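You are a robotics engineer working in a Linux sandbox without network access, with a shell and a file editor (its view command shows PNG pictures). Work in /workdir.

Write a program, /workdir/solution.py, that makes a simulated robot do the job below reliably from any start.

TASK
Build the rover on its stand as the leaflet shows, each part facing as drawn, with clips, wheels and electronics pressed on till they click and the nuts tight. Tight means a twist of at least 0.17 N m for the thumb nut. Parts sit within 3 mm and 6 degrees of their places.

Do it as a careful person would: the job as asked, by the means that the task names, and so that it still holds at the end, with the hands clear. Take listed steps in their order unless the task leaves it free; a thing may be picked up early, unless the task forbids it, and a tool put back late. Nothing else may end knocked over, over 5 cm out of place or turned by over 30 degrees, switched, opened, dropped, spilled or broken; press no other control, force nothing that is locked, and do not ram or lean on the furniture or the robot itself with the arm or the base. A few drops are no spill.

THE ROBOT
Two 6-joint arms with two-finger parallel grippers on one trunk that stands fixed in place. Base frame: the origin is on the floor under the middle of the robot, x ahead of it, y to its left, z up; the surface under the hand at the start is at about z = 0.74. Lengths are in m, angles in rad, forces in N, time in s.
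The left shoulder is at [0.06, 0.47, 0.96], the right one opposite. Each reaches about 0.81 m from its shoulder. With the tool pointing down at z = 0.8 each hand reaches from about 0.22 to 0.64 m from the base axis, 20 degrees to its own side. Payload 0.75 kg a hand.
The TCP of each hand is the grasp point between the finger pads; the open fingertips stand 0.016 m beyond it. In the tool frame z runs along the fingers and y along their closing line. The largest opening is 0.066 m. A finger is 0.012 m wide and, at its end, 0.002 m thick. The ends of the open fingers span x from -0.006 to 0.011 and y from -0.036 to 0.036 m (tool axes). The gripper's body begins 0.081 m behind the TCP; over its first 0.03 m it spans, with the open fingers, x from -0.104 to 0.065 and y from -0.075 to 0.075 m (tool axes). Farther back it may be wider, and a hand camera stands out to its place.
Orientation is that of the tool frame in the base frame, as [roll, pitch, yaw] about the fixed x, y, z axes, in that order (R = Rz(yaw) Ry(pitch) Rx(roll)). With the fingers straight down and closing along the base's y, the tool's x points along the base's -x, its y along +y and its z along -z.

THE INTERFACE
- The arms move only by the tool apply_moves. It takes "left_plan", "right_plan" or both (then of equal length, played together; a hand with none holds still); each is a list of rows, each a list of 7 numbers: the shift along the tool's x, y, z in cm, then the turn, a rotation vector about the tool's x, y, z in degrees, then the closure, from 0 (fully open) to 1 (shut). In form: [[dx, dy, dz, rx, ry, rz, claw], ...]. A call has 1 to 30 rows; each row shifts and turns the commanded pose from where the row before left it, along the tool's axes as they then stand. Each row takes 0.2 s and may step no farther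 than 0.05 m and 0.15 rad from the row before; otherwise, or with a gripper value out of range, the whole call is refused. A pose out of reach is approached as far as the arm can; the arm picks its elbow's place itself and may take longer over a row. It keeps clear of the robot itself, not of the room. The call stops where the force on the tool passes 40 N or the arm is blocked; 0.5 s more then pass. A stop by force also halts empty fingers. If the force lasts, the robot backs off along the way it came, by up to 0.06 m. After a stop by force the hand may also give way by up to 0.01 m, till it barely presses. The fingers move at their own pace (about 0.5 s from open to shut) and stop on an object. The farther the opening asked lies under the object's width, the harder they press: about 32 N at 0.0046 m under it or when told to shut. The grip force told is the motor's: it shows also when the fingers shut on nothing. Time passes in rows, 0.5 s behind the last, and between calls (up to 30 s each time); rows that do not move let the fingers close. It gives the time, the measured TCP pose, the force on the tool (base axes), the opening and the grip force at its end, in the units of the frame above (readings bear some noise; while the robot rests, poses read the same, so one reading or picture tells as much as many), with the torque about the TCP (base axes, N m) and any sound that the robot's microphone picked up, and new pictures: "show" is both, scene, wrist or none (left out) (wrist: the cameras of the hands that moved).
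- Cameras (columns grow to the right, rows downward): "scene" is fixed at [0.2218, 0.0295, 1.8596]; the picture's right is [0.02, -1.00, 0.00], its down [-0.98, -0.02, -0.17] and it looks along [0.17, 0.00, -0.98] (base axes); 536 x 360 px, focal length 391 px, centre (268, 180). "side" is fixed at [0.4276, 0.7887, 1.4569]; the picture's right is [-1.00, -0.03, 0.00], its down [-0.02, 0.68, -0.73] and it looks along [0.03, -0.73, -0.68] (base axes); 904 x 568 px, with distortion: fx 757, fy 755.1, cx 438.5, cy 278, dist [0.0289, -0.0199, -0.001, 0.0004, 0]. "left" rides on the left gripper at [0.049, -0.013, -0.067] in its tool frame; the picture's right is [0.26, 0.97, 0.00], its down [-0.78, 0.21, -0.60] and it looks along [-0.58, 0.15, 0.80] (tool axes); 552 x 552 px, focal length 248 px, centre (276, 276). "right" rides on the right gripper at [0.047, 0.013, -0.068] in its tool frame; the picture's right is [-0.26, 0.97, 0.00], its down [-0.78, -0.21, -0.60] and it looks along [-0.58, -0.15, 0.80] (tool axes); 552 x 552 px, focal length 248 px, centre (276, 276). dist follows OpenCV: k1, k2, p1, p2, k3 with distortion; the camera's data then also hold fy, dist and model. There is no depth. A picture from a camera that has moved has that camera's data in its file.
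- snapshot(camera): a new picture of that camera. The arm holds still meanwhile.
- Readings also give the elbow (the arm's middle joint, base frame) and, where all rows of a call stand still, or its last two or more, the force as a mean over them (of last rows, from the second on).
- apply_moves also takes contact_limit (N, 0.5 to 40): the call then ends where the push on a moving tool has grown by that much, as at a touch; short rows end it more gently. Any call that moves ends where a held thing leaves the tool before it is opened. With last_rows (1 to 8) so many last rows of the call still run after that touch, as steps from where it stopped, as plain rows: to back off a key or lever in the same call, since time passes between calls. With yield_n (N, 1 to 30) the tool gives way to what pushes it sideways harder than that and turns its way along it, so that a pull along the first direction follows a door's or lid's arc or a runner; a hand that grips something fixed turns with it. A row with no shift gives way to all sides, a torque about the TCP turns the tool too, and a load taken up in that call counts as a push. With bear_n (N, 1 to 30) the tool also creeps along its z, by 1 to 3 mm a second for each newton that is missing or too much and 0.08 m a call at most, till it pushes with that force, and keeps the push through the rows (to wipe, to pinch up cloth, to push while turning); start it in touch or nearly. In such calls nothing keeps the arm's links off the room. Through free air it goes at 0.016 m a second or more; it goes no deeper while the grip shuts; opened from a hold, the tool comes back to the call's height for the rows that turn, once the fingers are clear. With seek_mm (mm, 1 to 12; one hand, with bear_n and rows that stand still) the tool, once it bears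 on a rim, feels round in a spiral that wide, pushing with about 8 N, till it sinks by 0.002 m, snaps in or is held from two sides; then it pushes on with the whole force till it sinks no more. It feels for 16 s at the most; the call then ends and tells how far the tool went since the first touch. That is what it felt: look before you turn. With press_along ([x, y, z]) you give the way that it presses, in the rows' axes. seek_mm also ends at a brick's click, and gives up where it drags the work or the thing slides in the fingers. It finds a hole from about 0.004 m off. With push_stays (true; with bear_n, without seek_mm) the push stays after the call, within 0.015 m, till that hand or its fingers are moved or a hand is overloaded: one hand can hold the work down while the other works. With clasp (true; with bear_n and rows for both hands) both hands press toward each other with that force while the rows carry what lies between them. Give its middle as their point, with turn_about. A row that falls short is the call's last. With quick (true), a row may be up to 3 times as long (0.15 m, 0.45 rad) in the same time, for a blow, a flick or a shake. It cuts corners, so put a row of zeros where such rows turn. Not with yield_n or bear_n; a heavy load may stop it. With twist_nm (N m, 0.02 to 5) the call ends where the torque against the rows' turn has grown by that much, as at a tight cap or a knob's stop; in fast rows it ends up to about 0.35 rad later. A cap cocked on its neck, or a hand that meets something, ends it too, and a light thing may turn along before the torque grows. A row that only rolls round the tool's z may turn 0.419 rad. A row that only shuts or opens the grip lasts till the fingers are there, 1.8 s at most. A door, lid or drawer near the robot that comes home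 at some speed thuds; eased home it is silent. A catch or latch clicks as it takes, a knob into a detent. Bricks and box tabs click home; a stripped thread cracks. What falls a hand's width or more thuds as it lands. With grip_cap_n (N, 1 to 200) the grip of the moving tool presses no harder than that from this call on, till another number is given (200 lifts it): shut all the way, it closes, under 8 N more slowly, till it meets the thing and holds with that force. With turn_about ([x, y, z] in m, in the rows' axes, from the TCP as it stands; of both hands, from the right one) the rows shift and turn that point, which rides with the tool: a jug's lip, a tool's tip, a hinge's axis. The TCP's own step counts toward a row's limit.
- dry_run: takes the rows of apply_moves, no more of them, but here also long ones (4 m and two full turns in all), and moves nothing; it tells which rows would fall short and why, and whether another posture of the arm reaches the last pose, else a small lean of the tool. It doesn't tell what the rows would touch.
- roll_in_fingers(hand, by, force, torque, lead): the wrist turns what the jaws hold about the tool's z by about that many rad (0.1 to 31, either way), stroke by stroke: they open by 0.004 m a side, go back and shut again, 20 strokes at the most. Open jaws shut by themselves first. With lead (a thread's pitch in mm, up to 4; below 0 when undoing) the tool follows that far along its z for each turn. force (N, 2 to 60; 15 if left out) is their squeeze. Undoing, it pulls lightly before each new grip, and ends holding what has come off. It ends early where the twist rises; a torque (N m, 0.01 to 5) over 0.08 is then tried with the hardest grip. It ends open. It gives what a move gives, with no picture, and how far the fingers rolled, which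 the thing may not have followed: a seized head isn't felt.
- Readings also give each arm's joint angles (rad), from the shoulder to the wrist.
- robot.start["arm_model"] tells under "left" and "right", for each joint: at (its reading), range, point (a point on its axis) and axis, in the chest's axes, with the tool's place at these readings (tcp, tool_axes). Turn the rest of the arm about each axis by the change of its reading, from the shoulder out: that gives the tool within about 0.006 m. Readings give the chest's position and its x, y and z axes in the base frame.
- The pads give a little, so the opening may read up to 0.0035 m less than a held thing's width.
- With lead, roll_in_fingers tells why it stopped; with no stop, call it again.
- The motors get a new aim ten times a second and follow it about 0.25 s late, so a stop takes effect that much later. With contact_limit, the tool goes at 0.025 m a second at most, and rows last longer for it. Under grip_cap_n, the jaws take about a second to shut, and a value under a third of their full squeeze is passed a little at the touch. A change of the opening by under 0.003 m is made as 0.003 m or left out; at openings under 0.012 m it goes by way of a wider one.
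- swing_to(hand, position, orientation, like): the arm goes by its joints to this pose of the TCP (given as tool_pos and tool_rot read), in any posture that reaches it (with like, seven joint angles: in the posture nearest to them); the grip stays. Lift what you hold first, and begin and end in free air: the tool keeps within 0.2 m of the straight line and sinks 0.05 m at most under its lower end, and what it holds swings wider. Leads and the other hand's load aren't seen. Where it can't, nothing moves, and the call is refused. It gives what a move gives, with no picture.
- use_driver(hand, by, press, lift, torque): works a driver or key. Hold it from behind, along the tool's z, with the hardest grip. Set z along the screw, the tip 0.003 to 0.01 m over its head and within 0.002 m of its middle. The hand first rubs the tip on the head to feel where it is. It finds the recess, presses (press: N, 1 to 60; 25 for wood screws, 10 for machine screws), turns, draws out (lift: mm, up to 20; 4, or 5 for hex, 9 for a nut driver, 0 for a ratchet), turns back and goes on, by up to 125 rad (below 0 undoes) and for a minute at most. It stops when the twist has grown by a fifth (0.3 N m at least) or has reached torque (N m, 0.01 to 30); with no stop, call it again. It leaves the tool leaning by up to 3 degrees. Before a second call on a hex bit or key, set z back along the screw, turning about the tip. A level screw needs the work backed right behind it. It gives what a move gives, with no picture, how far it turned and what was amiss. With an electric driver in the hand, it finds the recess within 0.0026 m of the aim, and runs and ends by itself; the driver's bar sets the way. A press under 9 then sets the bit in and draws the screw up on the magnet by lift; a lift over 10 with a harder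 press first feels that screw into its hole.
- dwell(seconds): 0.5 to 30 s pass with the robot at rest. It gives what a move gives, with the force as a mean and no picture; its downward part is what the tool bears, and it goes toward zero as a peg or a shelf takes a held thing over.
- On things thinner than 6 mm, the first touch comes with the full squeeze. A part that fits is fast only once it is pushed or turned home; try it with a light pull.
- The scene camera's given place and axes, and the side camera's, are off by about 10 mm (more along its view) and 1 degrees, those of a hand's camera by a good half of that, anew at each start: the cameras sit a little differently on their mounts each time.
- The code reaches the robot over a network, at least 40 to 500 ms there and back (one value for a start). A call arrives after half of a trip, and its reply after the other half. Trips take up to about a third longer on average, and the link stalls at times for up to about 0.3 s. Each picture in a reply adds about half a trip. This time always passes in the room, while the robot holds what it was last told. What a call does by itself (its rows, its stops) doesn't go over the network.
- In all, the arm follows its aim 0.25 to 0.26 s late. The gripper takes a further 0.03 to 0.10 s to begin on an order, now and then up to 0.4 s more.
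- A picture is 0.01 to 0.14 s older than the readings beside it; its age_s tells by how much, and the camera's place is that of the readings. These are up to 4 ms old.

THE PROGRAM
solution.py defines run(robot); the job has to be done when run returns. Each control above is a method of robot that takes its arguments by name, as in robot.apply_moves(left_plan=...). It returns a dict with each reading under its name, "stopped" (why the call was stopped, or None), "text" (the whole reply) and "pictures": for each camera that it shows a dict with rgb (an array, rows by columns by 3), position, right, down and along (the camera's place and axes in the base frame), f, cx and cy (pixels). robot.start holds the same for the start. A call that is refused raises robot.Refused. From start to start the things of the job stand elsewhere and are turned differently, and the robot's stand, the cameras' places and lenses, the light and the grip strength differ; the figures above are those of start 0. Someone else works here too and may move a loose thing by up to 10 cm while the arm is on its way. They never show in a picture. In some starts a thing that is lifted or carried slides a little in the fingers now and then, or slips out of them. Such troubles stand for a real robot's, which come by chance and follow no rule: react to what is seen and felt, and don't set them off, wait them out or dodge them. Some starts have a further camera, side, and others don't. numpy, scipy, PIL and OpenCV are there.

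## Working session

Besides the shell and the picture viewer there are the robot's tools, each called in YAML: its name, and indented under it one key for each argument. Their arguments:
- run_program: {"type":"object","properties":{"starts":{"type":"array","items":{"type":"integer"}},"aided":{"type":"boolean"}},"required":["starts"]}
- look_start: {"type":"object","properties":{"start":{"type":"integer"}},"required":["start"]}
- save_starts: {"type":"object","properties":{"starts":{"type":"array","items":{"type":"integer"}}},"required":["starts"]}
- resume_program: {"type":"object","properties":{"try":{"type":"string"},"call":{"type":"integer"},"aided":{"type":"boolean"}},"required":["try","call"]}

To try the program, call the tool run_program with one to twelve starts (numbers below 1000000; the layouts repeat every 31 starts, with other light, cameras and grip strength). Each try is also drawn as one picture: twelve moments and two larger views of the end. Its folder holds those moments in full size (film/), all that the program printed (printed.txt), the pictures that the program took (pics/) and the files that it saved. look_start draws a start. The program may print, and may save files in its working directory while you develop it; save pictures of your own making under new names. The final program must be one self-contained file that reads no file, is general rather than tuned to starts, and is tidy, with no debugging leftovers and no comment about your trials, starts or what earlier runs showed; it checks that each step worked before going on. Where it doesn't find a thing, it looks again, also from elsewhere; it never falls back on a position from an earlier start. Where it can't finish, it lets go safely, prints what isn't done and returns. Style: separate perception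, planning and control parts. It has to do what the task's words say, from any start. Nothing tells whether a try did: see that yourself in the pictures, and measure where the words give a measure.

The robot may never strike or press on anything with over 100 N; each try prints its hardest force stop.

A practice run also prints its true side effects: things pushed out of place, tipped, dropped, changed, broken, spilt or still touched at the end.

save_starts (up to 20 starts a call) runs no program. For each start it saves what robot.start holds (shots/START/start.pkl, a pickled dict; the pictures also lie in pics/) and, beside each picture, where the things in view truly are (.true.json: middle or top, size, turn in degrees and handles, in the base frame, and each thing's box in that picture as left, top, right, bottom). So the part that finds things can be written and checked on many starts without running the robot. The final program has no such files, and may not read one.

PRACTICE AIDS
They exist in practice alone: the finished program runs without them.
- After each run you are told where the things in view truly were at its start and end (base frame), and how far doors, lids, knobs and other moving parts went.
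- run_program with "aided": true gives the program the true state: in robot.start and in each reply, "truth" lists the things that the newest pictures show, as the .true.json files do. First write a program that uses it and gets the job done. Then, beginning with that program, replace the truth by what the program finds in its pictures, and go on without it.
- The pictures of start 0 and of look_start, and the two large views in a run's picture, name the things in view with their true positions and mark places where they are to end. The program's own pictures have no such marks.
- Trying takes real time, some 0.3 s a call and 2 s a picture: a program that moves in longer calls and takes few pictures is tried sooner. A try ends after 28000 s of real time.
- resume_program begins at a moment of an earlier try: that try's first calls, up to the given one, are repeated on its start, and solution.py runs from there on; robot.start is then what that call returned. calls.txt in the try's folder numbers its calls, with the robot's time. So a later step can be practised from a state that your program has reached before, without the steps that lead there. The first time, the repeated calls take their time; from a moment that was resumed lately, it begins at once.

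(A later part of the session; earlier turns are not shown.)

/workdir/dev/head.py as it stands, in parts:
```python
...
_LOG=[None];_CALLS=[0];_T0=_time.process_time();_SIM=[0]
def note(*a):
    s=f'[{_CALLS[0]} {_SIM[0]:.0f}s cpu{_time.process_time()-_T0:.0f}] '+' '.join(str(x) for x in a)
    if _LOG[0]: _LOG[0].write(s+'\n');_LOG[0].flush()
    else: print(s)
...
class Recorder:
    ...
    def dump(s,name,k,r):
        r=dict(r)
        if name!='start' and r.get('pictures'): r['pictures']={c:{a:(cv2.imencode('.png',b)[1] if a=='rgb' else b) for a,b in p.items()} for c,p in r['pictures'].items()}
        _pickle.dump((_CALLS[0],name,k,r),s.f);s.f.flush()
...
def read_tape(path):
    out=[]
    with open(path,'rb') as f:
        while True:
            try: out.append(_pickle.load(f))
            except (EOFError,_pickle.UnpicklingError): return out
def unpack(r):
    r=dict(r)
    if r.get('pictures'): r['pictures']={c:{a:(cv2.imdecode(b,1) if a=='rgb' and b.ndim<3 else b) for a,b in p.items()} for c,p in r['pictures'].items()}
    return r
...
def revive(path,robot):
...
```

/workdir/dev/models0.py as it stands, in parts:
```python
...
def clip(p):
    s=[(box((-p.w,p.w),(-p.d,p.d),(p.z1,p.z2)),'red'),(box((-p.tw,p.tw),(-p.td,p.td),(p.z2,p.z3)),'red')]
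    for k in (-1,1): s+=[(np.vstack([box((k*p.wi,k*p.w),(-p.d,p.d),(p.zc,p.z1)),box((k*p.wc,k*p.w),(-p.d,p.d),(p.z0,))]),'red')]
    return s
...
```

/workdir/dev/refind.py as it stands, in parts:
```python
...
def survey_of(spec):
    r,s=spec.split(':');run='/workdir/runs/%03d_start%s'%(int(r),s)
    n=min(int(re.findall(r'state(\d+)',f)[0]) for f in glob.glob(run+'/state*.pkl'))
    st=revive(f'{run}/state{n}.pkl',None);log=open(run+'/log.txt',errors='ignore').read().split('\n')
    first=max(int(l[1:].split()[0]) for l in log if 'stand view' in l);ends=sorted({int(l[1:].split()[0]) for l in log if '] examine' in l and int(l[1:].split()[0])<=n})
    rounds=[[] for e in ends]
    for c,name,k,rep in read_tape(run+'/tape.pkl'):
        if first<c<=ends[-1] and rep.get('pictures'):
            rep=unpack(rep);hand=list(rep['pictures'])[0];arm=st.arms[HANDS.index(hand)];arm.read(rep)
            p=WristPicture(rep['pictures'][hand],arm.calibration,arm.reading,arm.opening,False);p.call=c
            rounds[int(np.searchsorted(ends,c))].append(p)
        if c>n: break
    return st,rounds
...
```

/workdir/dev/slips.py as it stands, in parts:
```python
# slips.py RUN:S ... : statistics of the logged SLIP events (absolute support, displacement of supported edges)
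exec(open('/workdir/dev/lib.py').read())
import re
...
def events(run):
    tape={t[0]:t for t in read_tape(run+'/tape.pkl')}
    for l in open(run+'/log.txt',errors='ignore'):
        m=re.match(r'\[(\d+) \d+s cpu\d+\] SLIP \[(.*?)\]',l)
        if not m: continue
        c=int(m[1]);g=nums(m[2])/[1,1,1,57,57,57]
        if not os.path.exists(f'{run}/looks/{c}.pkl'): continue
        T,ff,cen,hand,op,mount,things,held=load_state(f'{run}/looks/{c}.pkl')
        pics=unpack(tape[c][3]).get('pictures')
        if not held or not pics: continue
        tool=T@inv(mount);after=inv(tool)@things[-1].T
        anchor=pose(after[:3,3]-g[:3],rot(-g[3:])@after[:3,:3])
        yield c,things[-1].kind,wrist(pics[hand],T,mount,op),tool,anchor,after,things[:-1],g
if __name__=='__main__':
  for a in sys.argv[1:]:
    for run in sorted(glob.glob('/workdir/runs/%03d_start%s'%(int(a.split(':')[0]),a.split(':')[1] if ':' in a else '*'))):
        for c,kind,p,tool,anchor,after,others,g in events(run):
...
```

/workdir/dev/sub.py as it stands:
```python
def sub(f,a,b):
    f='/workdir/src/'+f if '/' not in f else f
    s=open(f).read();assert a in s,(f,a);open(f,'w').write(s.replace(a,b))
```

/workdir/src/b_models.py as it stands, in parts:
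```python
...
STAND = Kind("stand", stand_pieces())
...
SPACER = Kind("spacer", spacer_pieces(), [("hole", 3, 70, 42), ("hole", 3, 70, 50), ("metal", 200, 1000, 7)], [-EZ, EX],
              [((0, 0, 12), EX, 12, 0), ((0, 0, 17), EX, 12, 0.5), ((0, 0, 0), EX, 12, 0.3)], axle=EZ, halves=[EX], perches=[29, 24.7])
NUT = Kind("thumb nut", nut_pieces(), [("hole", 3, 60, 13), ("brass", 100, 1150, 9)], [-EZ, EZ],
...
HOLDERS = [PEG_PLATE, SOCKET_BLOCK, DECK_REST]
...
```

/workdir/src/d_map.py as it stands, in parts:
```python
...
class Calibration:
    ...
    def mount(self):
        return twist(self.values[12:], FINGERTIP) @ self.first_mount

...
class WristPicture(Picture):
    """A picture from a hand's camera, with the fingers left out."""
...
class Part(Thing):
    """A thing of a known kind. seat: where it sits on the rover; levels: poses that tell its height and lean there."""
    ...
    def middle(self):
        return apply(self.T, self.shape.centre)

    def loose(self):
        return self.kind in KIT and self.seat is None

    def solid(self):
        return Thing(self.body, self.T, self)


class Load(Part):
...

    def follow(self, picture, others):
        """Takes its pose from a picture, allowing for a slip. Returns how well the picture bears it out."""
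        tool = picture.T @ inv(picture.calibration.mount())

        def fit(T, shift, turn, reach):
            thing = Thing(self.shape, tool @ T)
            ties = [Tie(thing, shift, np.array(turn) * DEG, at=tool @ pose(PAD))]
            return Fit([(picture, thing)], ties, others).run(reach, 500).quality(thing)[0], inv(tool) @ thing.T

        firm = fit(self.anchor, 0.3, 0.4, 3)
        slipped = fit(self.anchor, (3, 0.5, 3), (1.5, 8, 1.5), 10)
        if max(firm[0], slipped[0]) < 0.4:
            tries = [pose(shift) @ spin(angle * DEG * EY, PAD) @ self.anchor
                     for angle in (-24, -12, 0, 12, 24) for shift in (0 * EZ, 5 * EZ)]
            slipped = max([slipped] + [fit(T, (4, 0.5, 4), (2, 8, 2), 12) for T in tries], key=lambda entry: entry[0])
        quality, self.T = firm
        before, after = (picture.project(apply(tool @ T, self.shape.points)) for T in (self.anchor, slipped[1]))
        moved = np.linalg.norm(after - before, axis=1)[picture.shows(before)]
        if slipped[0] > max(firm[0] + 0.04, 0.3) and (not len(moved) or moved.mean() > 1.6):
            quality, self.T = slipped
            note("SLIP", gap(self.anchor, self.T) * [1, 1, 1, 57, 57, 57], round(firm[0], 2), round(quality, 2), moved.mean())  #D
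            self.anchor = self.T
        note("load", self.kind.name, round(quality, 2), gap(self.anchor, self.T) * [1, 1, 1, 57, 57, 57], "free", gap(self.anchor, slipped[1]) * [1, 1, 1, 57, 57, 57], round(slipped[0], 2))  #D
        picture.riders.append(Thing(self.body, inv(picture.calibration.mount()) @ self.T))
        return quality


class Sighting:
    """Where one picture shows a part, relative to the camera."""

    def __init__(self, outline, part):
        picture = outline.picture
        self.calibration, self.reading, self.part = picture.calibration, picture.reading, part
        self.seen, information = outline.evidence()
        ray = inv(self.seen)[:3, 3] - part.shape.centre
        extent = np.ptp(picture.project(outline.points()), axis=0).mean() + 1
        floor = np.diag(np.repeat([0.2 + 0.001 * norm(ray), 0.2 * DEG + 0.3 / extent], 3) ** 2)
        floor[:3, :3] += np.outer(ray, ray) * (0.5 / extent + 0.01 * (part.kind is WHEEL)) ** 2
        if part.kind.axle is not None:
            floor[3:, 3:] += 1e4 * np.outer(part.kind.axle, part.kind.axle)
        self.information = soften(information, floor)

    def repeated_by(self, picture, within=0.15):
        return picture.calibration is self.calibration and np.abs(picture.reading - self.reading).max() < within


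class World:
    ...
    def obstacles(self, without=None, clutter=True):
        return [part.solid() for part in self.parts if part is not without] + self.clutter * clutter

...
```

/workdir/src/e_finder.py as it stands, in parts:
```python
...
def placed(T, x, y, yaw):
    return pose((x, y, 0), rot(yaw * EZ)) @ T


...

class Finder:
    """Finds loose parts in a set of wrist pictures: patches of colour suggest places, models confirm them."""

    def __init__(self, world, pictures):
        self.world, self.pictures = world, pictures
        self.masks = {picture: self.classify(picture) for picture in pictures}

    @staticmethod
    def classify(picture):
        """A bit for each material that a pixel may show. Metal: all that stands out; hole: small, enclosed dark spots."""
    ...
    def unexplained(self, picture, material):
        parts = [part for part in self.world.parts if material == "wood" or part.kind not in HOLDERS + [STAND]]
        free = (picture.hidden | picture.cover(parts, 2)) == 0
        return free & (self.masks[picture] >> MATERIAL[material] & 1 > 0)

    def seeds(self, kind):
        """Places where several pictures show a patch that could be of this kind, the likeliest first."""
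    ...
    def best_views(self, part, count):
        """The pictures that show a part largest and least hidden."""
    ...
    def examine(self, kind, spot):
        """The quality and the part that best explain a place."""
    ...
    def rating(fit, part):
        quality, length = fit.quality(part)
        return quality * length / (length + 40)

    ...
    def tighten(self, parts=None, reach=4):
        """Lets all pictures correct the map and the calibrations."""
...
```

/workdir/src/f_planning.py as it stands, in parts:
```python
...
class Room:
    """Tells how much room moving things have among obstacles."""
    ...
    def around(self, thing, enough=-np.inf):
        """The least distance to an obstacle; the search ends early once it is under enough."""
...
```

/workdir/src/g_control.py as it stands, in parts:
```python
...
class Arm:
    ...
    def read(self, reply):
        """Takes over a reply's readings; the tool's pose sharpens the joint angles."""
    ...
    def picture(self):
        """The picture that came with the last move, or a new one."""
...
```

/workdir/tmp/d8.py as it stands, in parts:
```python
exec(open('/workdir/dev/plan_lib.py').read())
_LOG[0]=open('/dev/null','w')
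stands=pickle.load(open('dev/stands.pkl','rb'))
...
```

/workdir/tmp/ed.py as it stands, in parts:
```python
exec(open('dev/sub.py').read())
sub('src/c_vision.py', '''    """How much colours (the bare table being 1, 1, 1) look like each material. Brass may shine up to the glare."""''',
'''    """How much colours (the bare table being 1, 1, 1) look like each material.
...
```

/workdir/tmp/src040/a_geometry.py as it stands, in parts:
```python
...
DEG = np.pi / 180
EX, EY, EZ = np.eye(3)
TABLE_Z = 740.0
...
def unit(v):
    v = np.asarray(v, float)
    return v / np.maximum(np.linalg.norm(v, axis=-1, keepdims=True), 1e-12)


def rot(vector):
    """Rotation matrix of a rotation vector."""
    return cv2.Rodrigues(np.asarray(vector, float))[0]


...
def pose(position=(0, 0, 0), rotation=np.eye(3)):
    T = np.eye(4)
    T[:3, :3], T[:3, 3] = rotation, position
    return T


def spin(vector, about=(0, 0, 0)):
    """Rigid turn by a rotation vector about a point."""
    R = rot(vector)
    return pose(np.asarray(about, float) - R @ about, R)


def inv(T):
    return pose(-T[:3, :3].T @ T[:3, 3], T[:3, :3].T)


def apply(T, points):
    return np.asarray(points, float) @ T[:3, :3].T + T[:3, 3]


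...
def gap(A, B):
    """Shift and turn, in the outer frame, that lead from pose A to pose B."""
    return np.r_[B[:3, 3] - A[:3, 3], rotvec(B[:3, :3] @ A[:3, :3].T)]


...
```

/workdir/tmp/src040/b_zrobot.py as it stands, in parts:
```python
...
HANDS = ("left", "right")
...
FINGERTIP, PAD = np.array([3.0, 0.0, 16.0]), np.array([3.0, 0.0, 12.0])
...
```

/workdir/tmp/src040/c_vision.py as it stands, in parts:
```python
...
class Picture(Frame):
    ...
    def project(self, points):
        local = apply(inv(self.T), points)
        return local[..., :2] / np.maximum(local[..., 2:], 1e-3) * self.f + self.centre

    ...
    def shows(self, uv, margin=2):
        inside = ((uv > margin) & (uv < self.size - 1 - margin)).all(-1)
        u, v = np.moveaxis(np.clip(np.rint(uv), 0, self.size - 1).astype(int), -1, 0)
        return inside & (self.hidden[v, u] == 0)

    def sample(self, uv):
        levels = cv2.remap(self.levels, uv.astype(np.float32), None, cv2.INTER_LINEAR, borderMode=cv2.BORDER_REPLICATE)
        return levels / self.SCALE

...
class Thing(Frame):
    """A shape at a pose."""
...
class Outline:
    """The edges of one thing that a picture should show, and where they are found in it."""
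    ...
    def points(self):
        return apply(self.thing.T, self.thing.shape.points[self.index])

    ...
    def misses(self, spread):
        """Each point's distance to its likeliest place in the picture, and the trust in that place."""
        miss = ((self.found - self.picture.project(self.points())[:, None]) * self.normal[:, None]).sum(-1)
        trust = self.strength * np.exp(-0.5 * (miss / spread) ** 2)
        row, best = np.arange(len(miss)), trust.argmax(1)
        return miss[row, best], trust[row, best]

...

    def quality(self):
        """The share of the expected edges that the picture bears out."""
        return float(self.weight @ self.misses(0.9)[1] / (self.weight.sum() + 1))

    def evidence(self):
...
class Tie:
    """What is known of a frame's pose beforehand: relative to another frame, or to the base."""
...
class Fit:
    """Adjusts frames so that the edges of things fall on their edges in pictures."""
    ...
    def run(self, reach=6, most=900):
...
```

```bash
cd /workdir
python3 - <<'EOF'
exec(open('dev/sub.py').read())
sub('src/c_vision.py','''    def quality(self):
        """The share of the expected edges that the picture bears out."""
        return float(self.weight @ self.misses(0.9)[1] / (self.weight.sum() + 1))
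''','''    def support(self):
        """How much the picture bears out each edge point."""
        return self.weight * self.misses(0.9)[1]

    def quality(self):
        """The share of the expected edges that the picture bears out."""
        return float(self.support().sum() / (self.weight.sum() + 1))

    def outdoes(self, other):
        """Whether the picture speaks clearly for this pose of a thing against another. Edges that merely hide don't count."""
        away = self.picture.project(self.points()) - self.picture.project(apply(other.thing.T, self.thing.shape.points[self.index]))
        ours, theirs = self.support(), other.support()
        apart = ours @ np.abs((away * self.normal).sum(1)) > ours.sum()
        return self.quality() > 0.3 and ours.sum() > 1.1 * theirs.sum() + (2 if apart else 8)
''')
s=open('src/d_map.py').read()
i=s.index('    def follow(self, picture, others):');j=s.index('class Sighting:')
s=s[:i]+'''    def follow(self, picture, others):
        """Takes its pose from a picture, allowing for a slip. Returns how well the picture bears it out."""
        tool = picture.T @ inv(picture.calibration.mount())

        def fit(T, shift, turn, reach):
            thing = Thing(self.shape, tool @ T)
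            ties = [Tie(thing, shift, np.array(turn) * DEG, at=tool @ pose(PAD))]
            return Fit([(picture, thing)], ties, others).run(reach, 500).outlines[0]

        firm, slipped = fit(self.anchor, 0.3, 0.4, 3), fit(self.anchor, (3, 0.5, 3), (1.5, 8, 1.5), 10)
        if max(firm.quality(), slipped.quality()) < 0.4:
            tries = [pose(shift) @ spin(angle * DEG * EY, PAD) @ self.anchor
                     for angle in (-24, -12, 0, 12, 24) for shift in (0 * EZ, 5 * EZ)]
            slipped = max([slipped] + [fit(T, (4, 0.5, 4), (2, 8, 2), 12) for T in tries], key=Outline.quality)
        outline = slipped if slipped.outdoes(firm) else firm
        self.T = inv(tool) @ outline.thing.T
        if outline is slipped:
            note("SLIP", gap(self.anchor, self.T) * [1, 1, 1, 57, 57, 57], round(firm.quality(), 2), round(outline.quality(), 2), round(firm.support().sum()), round(outline.support().sum()))  #D
            self.anchor = self.T
        note("load", self.kind.name, round(outline.quality(), 2), gap(self.anchor, self.T) * [1, 1, 1, 57, 57, 57], "free", gap(self.anchor, inv(tool) @ slipped.thing.T) * [1, 1, 1, 57, 57, 57], round(slipped.quality(), 2))  #D
        picture.riders.append(Thing(self.body, inv(picture.calibration.mount()) @ self.T))
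        return outline.quality()


'''+s[j:]
open('src/d_map.py','w').write(s)
sub('src/e_finder.py','''        parts = [part for part in self.world.parts if material == "wood" or part.kind not in HOLDERS + [STAND]]''',
'''        parts = [part for part in self.world.parts if material in ("wood", "metal") or part.kind not in HOLDERS + [STAND]]''')
sub('src/b_models.py','''((0, 0, 0), EX, 12, 0.3)], axle=EZ, halves=[EX], perches=[29, 24.7])''','''((0, 0, 0), EX, 12, 0.3), ((0, 2.4, 11), EX, 12, 0.6)],
              axle=EZ, halves=[EX], perches=[29, 24.7])''')
EOF
cat > dev/spacers.py <<'EOF'
# spacers.py RUN:S:STATE:FROM:TO ... : candidates for spacers in the pictures of some calls
exec(open('/workdir/dev/lib.py').read())
def pictures_of(st,run,a,b):
    out=[]
    for c,name,k,rep in read_tape(run+'/tape.pkl'):
        if a<=c<=b and rep.get('pictures') and list(rep['pictures'])[0] in HANDS:
            rep=unpack(rep);hand=list(rep['pictures'])[0];arm=st.arms[HANDS.index(hand)];arm.read(rep)
            p=WristPicture(rep['pictures'][hand],arm.calibration,arm.reading,arm.opening,False);p.call=c;out.append(p)
    return out
def profile(f,part):
    out=[]
    for p in f.best_views(part,5):
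        ax=part.T[:3,2];side=unit(np.cross(ax,part.middle()-p.T[:3,3]))
        g=part.middle()+np.arange(-30,31,3)[:,None,None]*ax+np.arange(-12,13,1.)[None,:,None]*side
        uv=p.project(g);lv=p.sample(uv).mean(-1);lv=np.where(p.shows(uv),lv,np.nan)
        out.append(lv)
    return np.array(out)
if __name__=='__main__':
  ims=[]
  for spec in sys.argv[1:]:
    r,s,n,a,b=map(int,spec.split(':'));run='/workdir/runs/%03d_start%s'%(r,s)
    _LOG[0]=open('/dev/null','w');st=revive(f'{run}/state{n}.pkl',None);W=st.world
    W.parts=[p for p in W.parts if not (p.kind is SPACER and p.loose())]
    f=Finder(W,pictures_of(st,run,a,b));f.tighten();print(spec,len(f.pictures))
    for k,(sup,spot) in enumerate(f.seeds(SPACER)[:30]):
        q,part=f.examine(SPACER,spot)
        if q>0.3:
            print('   ',k,sup,round(q,2),part.middle().round(1),'up %.2f'%abs(part.T[2,2]),'room %.1f'%Room(W.obstacles(clutter=False)).around(part.solid()),flush=True)
            if abs(part.T[2,2])<.5:
                pr=profile(f,part);im=np.hstack([np.nan_to_num(x)*110 for x in pr]+[np.zeros((21,25))]*(5-len(pr))).clip(0,255).astype(np.uint8)
                im=cv2.cvtColor(cv2.resize(im,None,fx=4,fy=6,interpolation=cv2.INTER_LINEAR),cv2.COLOR_GRAY2BGR);cv2.putText(im,f'{s} {k} {q:.2f} {part.middle().round()}',(3,14),0,0.5,(0,0,255),1);ims.append(im)
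  pickle.dump(ims,open(f'/workdir/tmp/sp{os.environ.get("TAG","")}.pkl','wb'))
EOF
export OMP_NUM_THREADS=1 OPENBLAS_NUM_THREADS=1
(TAG=a python3 dev/spacers.py 42:65:110:19:42 42:65:110:43:76 42:65:110:77:110 42:70:111:19:43 42:70:111:44:77 42:70:111:78:111 > tmp/o1.txt 2>&1 &
TAG=b python3 dev/spacers.py 42:62:670:671:696 42:62:670:720:812 42:68:$(ls runs/042_start68/state*.pkl | sed -E 's/.*state([0-9]+).*/\1/' | sort -n | tail -2 | head -1):920:1009 42:70:461:487:580 42:75:$(ls runs/042_start75/state*.pkl | sed -E 's/.*state([0-9]+).*/\1/' | sort -n | tail -2 | head -1):720:814 > tmp/o2.txt 2>&1; wait); cat tmp/o1.txt tmp/o2.txt
```

```text
42:65:110:19:42 23
    0 11 0.66 [592.3  35.1 760.3] up 1.00 room 30.0
    1 8 0.38 [528.6  70.3 748.3] up 0.00 room 1.3
    3 7 0.66 [592.3  35.1 760.3] up 1.00 room 30.0
    10 3 0.34 [ 513.9 -184.9  745.6] up 0.00 room 0.3
    12 3 0.6 [341.8 280.1 760.3] up 1.00 room 30.0
    16 3 0.61 [385.  246.8 759.9] up 1.00 room 28.0
    17 3 0.31 [518.2 -36.3 742.2] up 0.01 room -1.2
    18 3 0.33 [ 232.2 -561.6  746.3] up 0.00 room 30.0
    19 3 0.34 [ 513.9 -184.9  745.6] up 0.00 room 0.3
    23 3 0.61 [385.  246.8 759.9] up 1.00 room 28.0
    24 3 0.65 [592.3  35.1 760.3] up 1.00 room 30.0
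    26 2 0.31 [ 356.9 -357.5  744.7] up 0.00 room -5.5
    27 2 0.31 [704.4 215.1 745. ] up 0.00 room -4.8
    28 2 0.61 [385.  246.8 759.9] up 1.00 room 28.0
42:65:110:43:76 32
    0 5 0.57 [342.2 280.4 760. ] up 1.00 room 30.0
    1 5 0.4 [527.3  70.7 742.6] up 0.00 room 1.7
    4 3 0.54 [384.9 246.8 759.9] up 1.00 room 28.2
    5 3 0.37 [444.5 -20.7 742.5] up 0.00 room -8.5
    8 3 0.32 [ 352.4 -334.9  746.1] up 0.00 room -5.5
    9 2 0.34 [ 693.6 -154.6  750.1] up 0.00 room 4.0
    11 2 0.55 [591.9  35.2 760.6] up 1.00 room 30.0
    12 1 0.32 [ 227.5 -160.4  745.9] up 0.00 room 30.0
    17 1 0.36 [444.6 -20.8 742.6] up 0.00 room -8.6
    21 1 0.34 [444.5 -20.8 742.6] up 0.00 room -8.5
    29 1 0.33 [ 223.4 -561.2  760.5] up 1.00 room 30.0
42:65:110:77:110 32
    3 9 0.54 [592.4  34.9 760.3] up 1.00 room 30.0
    4 9 0.31 [529.4 -22.5 743.3] up 0.00 room -9.3
    6 9 0.54 [470.4 -29.1 740. ] up 0.00 room -1.3
    7 9 0.54 [592.4  35.  760.3] up 1.00 room 30.0
    8 7 0.31 [510.2 -47.4 740.5] up 0.00 room -0.8
    9 7 0.33 [532.4  27.7 740.8] up 0.00 room -6.8
    12 7 0.31 [529.6 -22.  742.8] up 0.00 room -8.8
    16 7 0.35 [531.6  31.7 741.5] up 0.00 room -7.5
    20 5 0.31 [466.3 -49.7 743.4] up 0.00 room 1.3
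    23 5 0.3 [452.3 -24.5 745.7] up 0.01 room -11.9
    28 5 0.37 [527.   69.5 745.6] up 0.01 room 0.2
42:70:111:19:43 24
    0 11 0.63 [530.7 101.8 760.4] up 1.00 room 30.0
    1 9 0.63 [530.7 101.8 760.4] up 1.00 room 30.0
    2 9 0.34 [625.9 364.5 744.9] up 0.00 room -0.1
    3 7 0.64 [363.3  91.7 760.3] up 1.00 room 30.0
    5 5 0.63 [337.5 316.  760.3] up 1.00 room 30.0
    6 5 0.64 [363.3  91.7 760.3] up 1.00 room 30.0
    8 5 0.63 [530.7 101.8 760.4] up 1.00 room 30.0
    9 4 0.63 [337.5 316.  760.3] up 1.00 room 30.0
    19 3 0.63 [337.5 316.  760.3] up 1.00 room 30.0
    20 3 0.64 [363.4  91.7 760.3] up 1.00 room 30.0
    22 2 0.36 [640.9 -75.9 746.5] up 0.00 room -0.6
    23 2 0.3 [ 348.1 -255.6  743.5] up 0.00 room 0.4
    24 2 0.42 [641.9 132.1 745.9] up 0.00 room -0.7
42:70:111:44:77 32
    0 5 0.45 [627.  363.8 743.4] up 0.01 room 1.1
    3 3 0.5 [530.3 101.6 760.3] up 1.00 room 30.0
    4 3 0.49 [337.7 316.3 760.4] up 1.00 room 30.0
    16 2 0.5 [530.3 101.6 760.4] up 1.00 room 30.0
    18 2 0.48 [337.8 316.3 760.5] up 1.00 room 30.0
    23 1 0.3 [392.8 -23.8 742.9] up 0.00 room -9.2
    27 1 0.55 [363.4  91.8 760.2] up 1.00 room 30.0
42:70:111:78:111 32
    2 11 0.57 [530.7 101.7 760. ] up 1.00 room 30.0
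    5 9 0.33 [483.2  25.  743.1] up 0.00 room -9.5
    7 9 0.47 [625.2 366.8 746.6] up 0.00 room 0.4
    8 7 0.57 [363.3  91.9 760.3] up 1.00 room 30.0
    17 4 0.57 [363.3  91.9 760.3] up 1.00 room 30.0
    20 3 0.37 [450.3  49.8 740.5] up 0.00 room -0.4
    22 3 0.57 [338.3 316.2 760.3] up 1.00 room 30.0
    24 3 0.39 [435.3 -50.3 739.4] up 0.00 room -1.4
    28 3 0.33 [483.  -26.  742.7] up 0.01 room -9.1
    29 3 0.54 [363.4  91.9 760.2] up 1.00 room 30.0
42:62:670:671:696 24
    0 7 0.4 [353.8 154.3 745.7] up 0.00 room 30.0
    4 3 0.35 [772.3 373.  757.3] up 1.00 room -0.7
    5 3 0.39 [772.1 373.1 757.5] up 1.00 room -0.5
    20 1 0.31 [ 391.4 -551.8  745.9] up 0.00 room 30.0
    25 1 0.31 [ 470.7 -569.3  745.2] up 0.00 room 30.0
42:62:670:720:812 87
    10 5 0.31 [484.1 450.1 737. ] up 0.00 room 0.3
    13 5 0.4 [774.  364.1 758.5] up 1.00 room -0.6
    27 3 0.38 [771.1 360.9 745.8] up 0.21 room -1.8
42:68:584:920:1009 85
    1 8 0.33 [324.7   5.  744.3] up 0.01 room 30.0
    6 6 0.34 [676.8 160.8 741.7] up 0.00 room 5.2
    7 5 0.34 [714.5 358.  758.5] up 1.00 room -0.7
    11 5 0.34 [714.7 358.1 758.4] up 1.00 room -0.7
    17 4 0.39 [684.  286.8 742.9] up 0.00 room 7.7
    21 3 0.38 [752.  352.6 746.1] up 0.00 room 17.3
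    29 3 0.32 [435.8 445.4 745.7] up 0.00 room 3.9
42:70:461:487:580 88
    3 7 0.31 [276.2  15.5 746. ] up 0.02 room 30.0
    9 4 0.47 [642.3 197.6 746.7] up 0.00 room -0.3
42:75:721:720:814 89
```

```bash
cd /workdir && rm -f tmp/a.png; python3 - <<'EOF'
import pickle,numpy as np,cv2
ims=pickle.load(open('tmp/spa.pkl','rb'))+pickle.load(open('tmp/spb.pkl','rb'));print(len(ims))
while len(ims)%4: ims.append(0*ims[0])
ims=[cv2.copyMakeBorder(i,0,3,0,8,cv2.BORDER_CONSTANT,value=(255,0,0)) for i in ims]
cv2.imwrite('tmp/a.png',np.vstack([np.hstack(ims[k:k+4]) for k in range(0,len(ims),4)]))
EOF
```

```text
46
```

View /workdir/tmp/a.png

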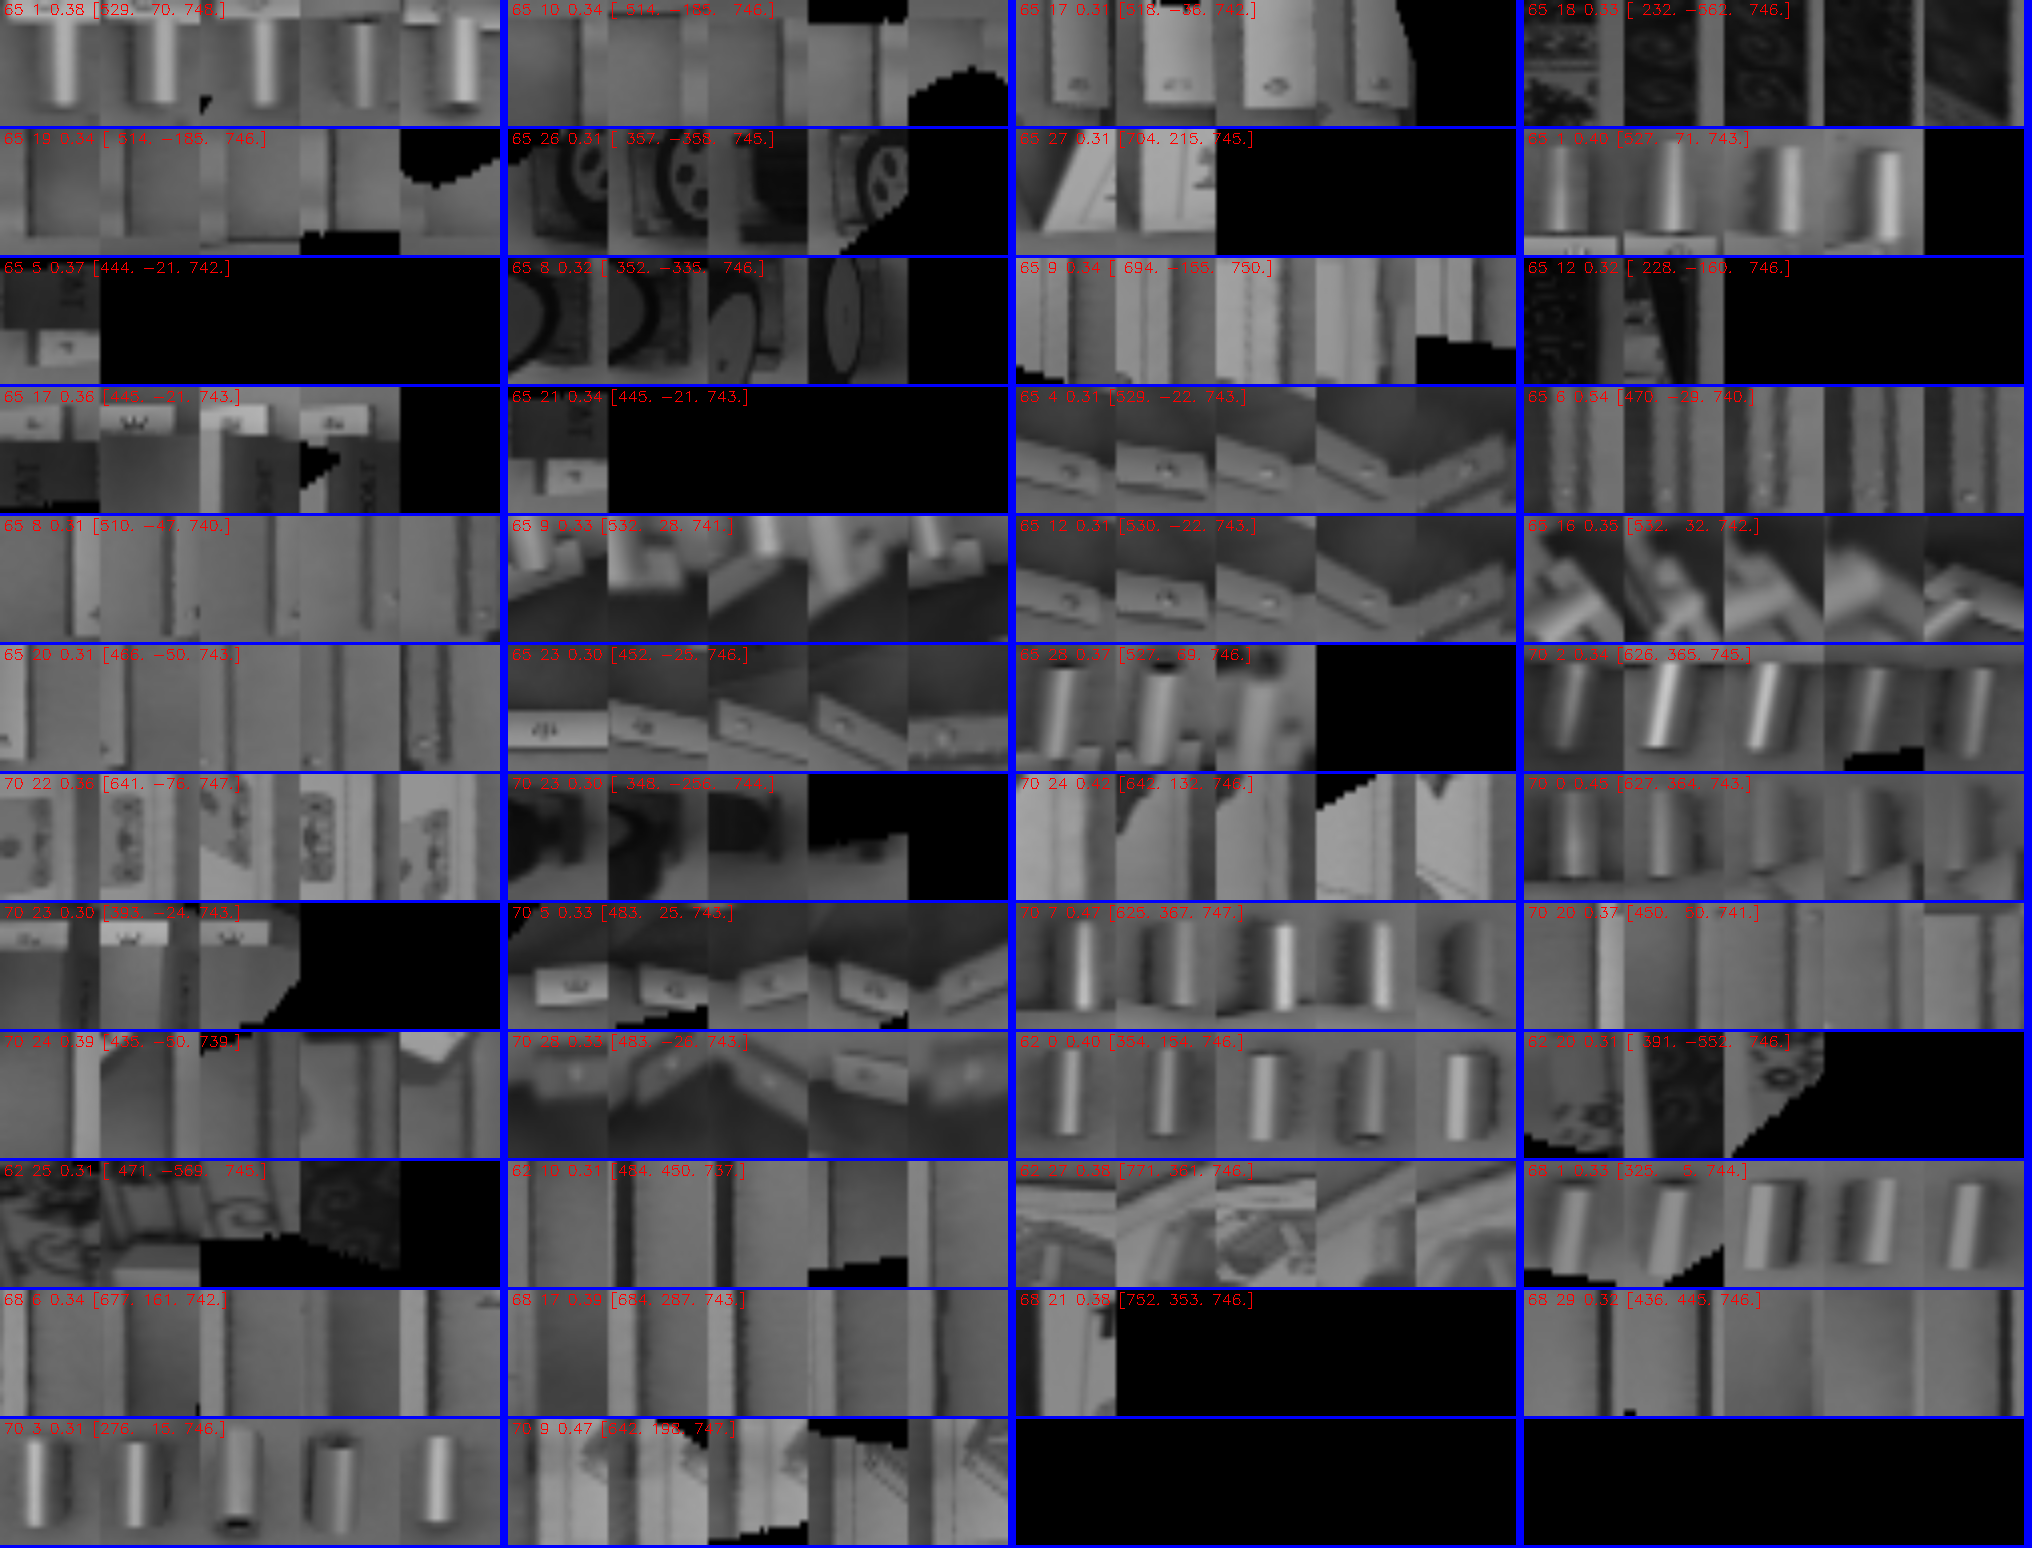

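```bash
cd /workdir && python3 - <<'EOF'
exec(open('dev/sub.py').read())
sub('src/e_finder.py','''class Finder:
''','''def lying_spacer(pictures, spot):
    """How clearly pictures show a spacer lying near a place, by the bright streak along its top, and that part."""
    offsets, best = np.indices((101, 101)).T - 50, (0.0, None)
    points = np.dstack([spot[:2] + offsets, np.full((101, 101), TABLE_Z + 11.5)])
    shown = np.array([picture.shows(picture.project(points)) for picture in pictures])
    levels = np.array([np.log(picture.sample(picture.project(points)).mean(-1) + 0.1) for picture in pictures])
    level = ((levels * shown).sum(0) / (shown.sum(0) + 1e-6)).astype(np.float32)
    for yaw in range(0, 180, 3):
        turned = cv2.warpAffine(level, cv2.getRotationMatrix2D((50, 50), yaw, 1), (101, 101), borderMode=cv2.BORDER_REPLICATE)
        strip = cv2.blur(turned, (9, 3))
        streak = strip - np.maximum(np.roll(strip, 6, 0), np.roll(strip, -6, 0))
        inside = np.array([np.roll(streak, shift, 1) for shift in (-16, -8, 0, 8, 16)])
        beyond = np.maximum(np.roll(streak, 27, 1), np.roll(streak, -27, 1))
        score = ((inside.min(0) + inside.mean(0)) / 2 - np.maximum(beyond, 0))[36:65, 36:65]
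        if score.max() > best[0]:
            v, u = np.unravel_index(score.argmax(), score.shape)
            best = (score.max(), pose([*spot[:2], 0], rot(yaw * DEG * EZ)) @ pose((u - 14, v - 14, TABLE_Z + 6), rot(np.pi / 2 * EY)))
    return best[0], Part(SPACER, best[1])


class Finder:
''')
EOF
cat > dev/spacers2.py <<'EOF'
exec(open('/workdir/dev/spacers.py').read().split("if __name__")[0])
for spec in sys.argv[1:]:
    r,s,n,a,b=map(int,spec.split(':'));run='/workdir/runs/%03d_start%s'%(r,s)
    _LOG[0]=open('/dev/null','w');st=revive(f'{run}/state{n}.pkl',None);W=st.world
    W.parts=[p for p in W.parts if not (p.kind is SPACER and p.loose() and abs(p.T[2,2])<.5)]
    f=Finder(W,pictures_of(st,run,a,b));f.tighten();out=[];t0=time.time()
    for k,(sup,spot) in enumerate(f.seeds(SPACER)[:30]):
        views=f.best_views(Part(SPACER,placed(SPACER.rests[1],*spot[:2],0)),5)
        if not views: continue
        q,part=lying_spacer(views,spot)
        if q>0.06: out.append((q,f"{q:.2f}#{k}v{len(views)}{part.middle()[:2].round()}y{np.arctan2(part.T[1,2],part.T[0,2])/DEG:.0f}r{Room(W.obstacles(clutter=False)).around(part.solid()):.0f}"))
    print(spec,'%.0fs'%(time.time()-t0),*[o[1] for o in sorted(out)[::-1][:6]],flush=True)
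EOF
export OMP_NUM_THREADS=1 OPENBLAS_NUM_THREADS=1
(python3 dev/spacers2.py 42:65:110:19:42 42:65:110:43:76 42:65:110:77:110 42:70:111:19:43 42:70:111:44:77 42:70:111:78:111 42:62:76:19:42 42:62:76:43:76 42:68:76:19:42 42:68:76:43:76 42:75:111:19:43 42:75:111:78:111 > tmp/o1.txt 2>&1 &
python3 dev/spacers2.py 42:62:670:671:696 42:62:670:720:745 42:68:584:920:945 42:68:584:946:980 42:70:461:487:512 42:70:461:513:545 42:75:721:720:745 42:75:721:746:780 42:75:721:781:814 > tmp/o2.txt 2>&1; wait); cat tmp/o1.txt tmp/o2.txt | sed -E 's/\. +/,/g; s/\.\]/]/g'
```

```text
42:65:110:19:42 1s 0.43#0v5[525,70]y90r1 0.10#24v5[ 453,-326]y99r-6 0.09#21v5[691,193]y78r-1 0.09#20v4[ 346,-350]y171r-8 0.09#27v5[ 195,-579]y177r30 0.08#13v5[516,-39]y3r-3
42:65:110:43:76 1s 0.20#0v4[523,68]y93r-1 0.15#9v2[ 197,-149]y0r30 0.14#19v2[517,-37]y174r-2 0.13#14v3[455,-36]y6r-3 0.13#24v5[ 429,-323]y84r-5 0.13#6v4[ 350,-341]y0r-8
42:65:110:77:110 2s 0.31#26v5[524,71]y90r2 0.14#18v5[466,-44]y6r-4 0.09#19v5[ 456,-220]y87r-2 0.07#6v5[504,-44]y6r-4
42:70:111:19:43 1s 0.43#0v5[626,362]y24r-0 0.30#13v5[637,-77]y90r-3 0.12#26v3[466,40]y6r-2 0.10#17v4[457,-42]y171r-3 0.09#25v5[ 400,-328]y99r-6 0.08#19v5[ 400,-329]y99r-6
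42:70:111:44:77 1s 0.22#0v5[625,360]y24r-2 0.15#27v4[465,38]y6r-1 0.14#25v4[461,38]y6r-1 0.13#18v2[400,-40]y9r-3 0.12#19v3[465,-39]y174r-1 0.11#24v3[400,39]y171r-3
42:70:111:78:111 1s 0.35#2v5[625,364]y24r-1 0.16#5v5[479,23]y96r-12 0.14#24v5[446,-49]y6r-3 0.14#18v5[447,-49]y6r-3 0.11#19v5[ 404,-220]y87r-2 0.07#22v5[469,-46]y174r-3
42:62:76:19:42 1s 0.24#19v2[ 678,-404]y3r6 0.11#16v3[745,-19]y0r8 0.10#23v5[ 480,-258]y93r-6 0.10#22v5[ 482,-215]y93r-6 0.06#26v2[ 237,-258]y84r30
42:62:76:43:76 1s 0.11#21v5[ 483,-214]y93r-6 0.10#4v3[565,143]y6r-3 0.10#8v3[565,143]y6r-3 0.07#22v4[ 506,-223]y96r-6 0.06#2v5[517,385]y9r8 0.06#25v4[ 265,-544]y0r30
42:68:76:19:42 1s 0.13#22v5[698,353]y81r3 0.12#18v5[698,353]y81r2 0.12#21v5[689,229]y78r-0 0.08#23v4[ 436,-217]y96r-6 0.08#16v3[738,401]y15r10 0.07#14v3[759,409]y27r21
42:68:76:43:76 1s 0.06#22v5[725,386]y3r2
42:75:111:19:43 1s 0.25#10v5[567,75]y84r5 0.07#5v4[602,164]y81r7
42:75:111:78:111 1s 0.12#9v5[460,-97]y174r-3 0.12#21v5[445,-98]y6r-3 0.10#25v5[569,193]y84r3 0.06#26v5[472,-2]y9r-2
42:62:670:671:696 1s 0.41#0v5[354,155]y102r30 0.23#11v2[ 677,-405]y3r6 0.18#2v5[544,300]y90r30 0.14#1v5[636,303]y78r30 0.10#16v5[ 479,-256]y93r-6 0.10#8v3[750,-20]y0r13
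42:62:670:720:745 1s 0.38#0v5[357,19]y135r30 0.22#16v2[ 677,-405]y3r6 0.18#17v5[638,331]y90r30 0.17#3v5[543,300]y90r30 0.12#20v4[ 246,-241]y45r30 0.11#19v4[ 247,-242]y48r30
42:68:584:920:945 1s 0.34#15v3[324,4]y165r30 0.16#3v5[576,235]y90r30 0.15#1v5[484,226]y78r30 0.11#22v4[520,163]y9r9 0.10#23v5[676,52]y90r-0 0.09#2v5[577,262]y93r30
42:68:584:946:980 1s 0.30#7v2[322,3]y165r30 0.23#11v3[575,224]y81r25 0.06#10v4[ 322,-211]y78r30
42:70:461:487:512 1s 0.52#9v3[280,15]y75r30 0.18#23v5[638,-82]y96r-3 0.13#16v4[439,212]y105r30 0.10#15v5[354,180]y105r30 0.09#14v5[442,189]y108r30 0.06#20v5[ 404,-176]y93r-2
42:70:461:513:545 1s 0.53#13v2[278,15]y75r30 0.21#18v4[448,188]y93r30 0.16#11v3[361,180]y96r30 0.14#15v4[447,188]y105r30 0.08#1v4[ 303,-250]y96r20
42:75:721:720:745 1s 0.43#5v4[261,-25]y105r12 0.26#25v5[390,170]y84r30 0.18#18v5[570,179]y96r3 0.14#6v5[566,-99]y90r8 0.14#26v5[389,147]y96r30 0.13#14v5[ 617,-107]y81r20
42:75:721:746:780 1s 0.39#9v2[261,-26]y105r12 0.25#18v4[ 367,-421]y93r-5 0.08#8v5[570,198]y84r2 0.06#10v2[443,0]y150r-3 0.06#27v5[605,191]y72r7
42:75:721:781:814 1s 0.28#12v3[262,-25]y105r13 0.18#13v5[565,-93]y90r9 0.15#14v4[393,188]y90r30 0.13#19v4[495,-59]y96r-9 0.07#17v5[570,173]y102r1 0.06#26v5[571,196]y84r3
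```

```bash
cd /workdir && sed -i 's/np.log(picture.sample(picture.project(points)).mean(-1) + 0.1)/np.log(picture.sample(picture.project(points)).min(-1) + 0.1)/' src/e_finder.py && python3 - <<'EOF'
s=open('dev/spacers2.py').read()
s=s.replace("        if q>0.06: out.append((q,f\"{q:.2f}#","        if q>0.12: e=f.rating(Fit([(v,part) for v in views],[Tie(part,(1,1,.3),(.01,.01,.02))],W.parts).run(3,400),part);out.append((q,f\"{q:.2f}e{e:.2f}#")
open('dev/spacers2.py','w').write(s)
EOF
export OMP_NUM_THREADS=1 OPENBLAS_NUM_THREADS=1
(python3 dev/spacers2.py 42:65:110:19:42 42:65:110:43:76 42:65:110:77:110 42:70:111:19:43 42:70:111:44:77 42:70:111:78:111 42:62:76:19:42 42:62:76:43:76 42:68:76:19:42 42:68:76:43:76 42:75:111:19:43 42:75:111:78:111 > tmp/o1.txt 2>&1 &
python3 dev/spacers2.py 42:62:670:671:696 42:62:670:720:745 42:68:584:920:945 42:68:584:946:980 42:70:461:487:512 42:70:461:513:545 42:75:721:720:745 42:75:721:746:780 42:75:721:781:814 > tmp/o2.txt 2>&1; wait); cat tmp/o1.txt tmp/o2.txt | sed -E 's/\. +/,/g; s/\.\]/]/g'
```

```text
42:65:110:19:42 1s 0.43e0.32#0v5[525,70]y90r1
42:65:110:43:76 1s 0.19e0.34#0v4[525,70]y93r1 0.17e0.13#21v5[ 430,-316]y90r-5 0.15e0.16#14v3[455,-36]y5r-3 0.15e0.16#19v2[519,-37]y174r-2 0.15e0.29#9v2[ 197,-149]y0r30 0.14e0.16#18v4[454,-36]y5r-3
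42:65:110:77:110 1s 0.30e0.38#26v5[525,70]y90r2 0.15e0.17#18v5[465,-44]y6r-4
42:70:111:19:43 1s 0.44e0.40#0v5[627,363]y23r0 0.28e0.15#13v5[638,-77]y88r-2 0.12e0.11#17v4[459,-41]y174r-2
42:70:111:44:77 1s 0.22e0.34#0v5[627,360]y24r-0 0.19e0.10#25v4[461,38]y6r-1 0.17e0.07#27v4[465,38]y6r-1 0.14e0.08#18v2[399,-39]y9r-3 0.14e0.12#19v3[466,-39]y174r-1
42:70:111:78:111 1s 0.34e0.46#2v5[625,366]y24r0 0.21e0.11#5v5[478,24]y96r-12 0.14e0.17#24v5[444,-48]y6r-3 0.13e0.16#18v5[445,-48]y5r-3
42:62:76:19:42 1s 0.24e0.00#19v2[ 678,-404]y3r6
42:62:76:43:76 1s 0.15e0.14#21v5[ 483,-216]y93r-6
42:68:76:19:42 1s 0.12e0.19#22v5[699,352]y82r2 0.12e0.17#18v5[697,353]y77r2
42:68:76:43:76 1s
42:75:111:19:43 1s 0.23e0.23#10v5[568,74]y84r4
42:75:111:78:111 1s
42:62:670:671:696 1s 0.41e0.40#0v5[354,154]y101r30 0.23e0.00#11v2[ 677,-405]y3r6
42:62:670:720:745 1s 0.38e0.37#0v5[357,19]y135r30 0.22e0.00#16v2[ 677,-405]y3r6 0.15e0.18#3v5[543,301]y89r30
42:68:584:920:945 1s 0.33e0.38#15v3[325,4]y165r30 0.13e0.13#23v5[678,52]y89r-1 0.13e0.15#1v5[483,219]y90r29 0.12e0.17#3v5[572,214]y82r21
42:68:584:946:980 1s 0.29e0.36#7v2[323,1]y165r30
42:70:461:487:512 1s 0.52e0.39#9v3[279,15]y75r30 0.21e0.21#23v5[640,-82]y96r-2 0.13e0.13#16v4[441,207]y101r30
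42:70:461:513:545 1s 0.53e0.35#13v2[278,15]y75r30 0.12e0.13#11v3[359,184]y99r30
42:75:721:720:745 1s 0.41e0.40#5v4[261,-25]y105r13 0.25e0.13#25v5[390,171]y84r30 0.18e0.26#18v5[570,178]y95r3 0.14e0.00#14v5[ 617,-107]y81r20 0.13e0.00#19v2[355,-46]y87r11 0.12e0.16#17v5[570,47]y102r1
42:75:721:746:780 1s 0.38e0.32#9v2[261,-24]y105r13 0.19e0.14#18v4[ 369,-414]y92r-6 0.13e0.06#10v2[443,-1]y147r-3
42:75:721:781:814 1s 0.28e0.40#12v3[261,-25]y105r13 0.19e0.17#13v5[565,-93]y90r9 0.17e0.08#19v4[494,-59]y99r-10 0.12e0.13#14v4[392,186]y90r30
```

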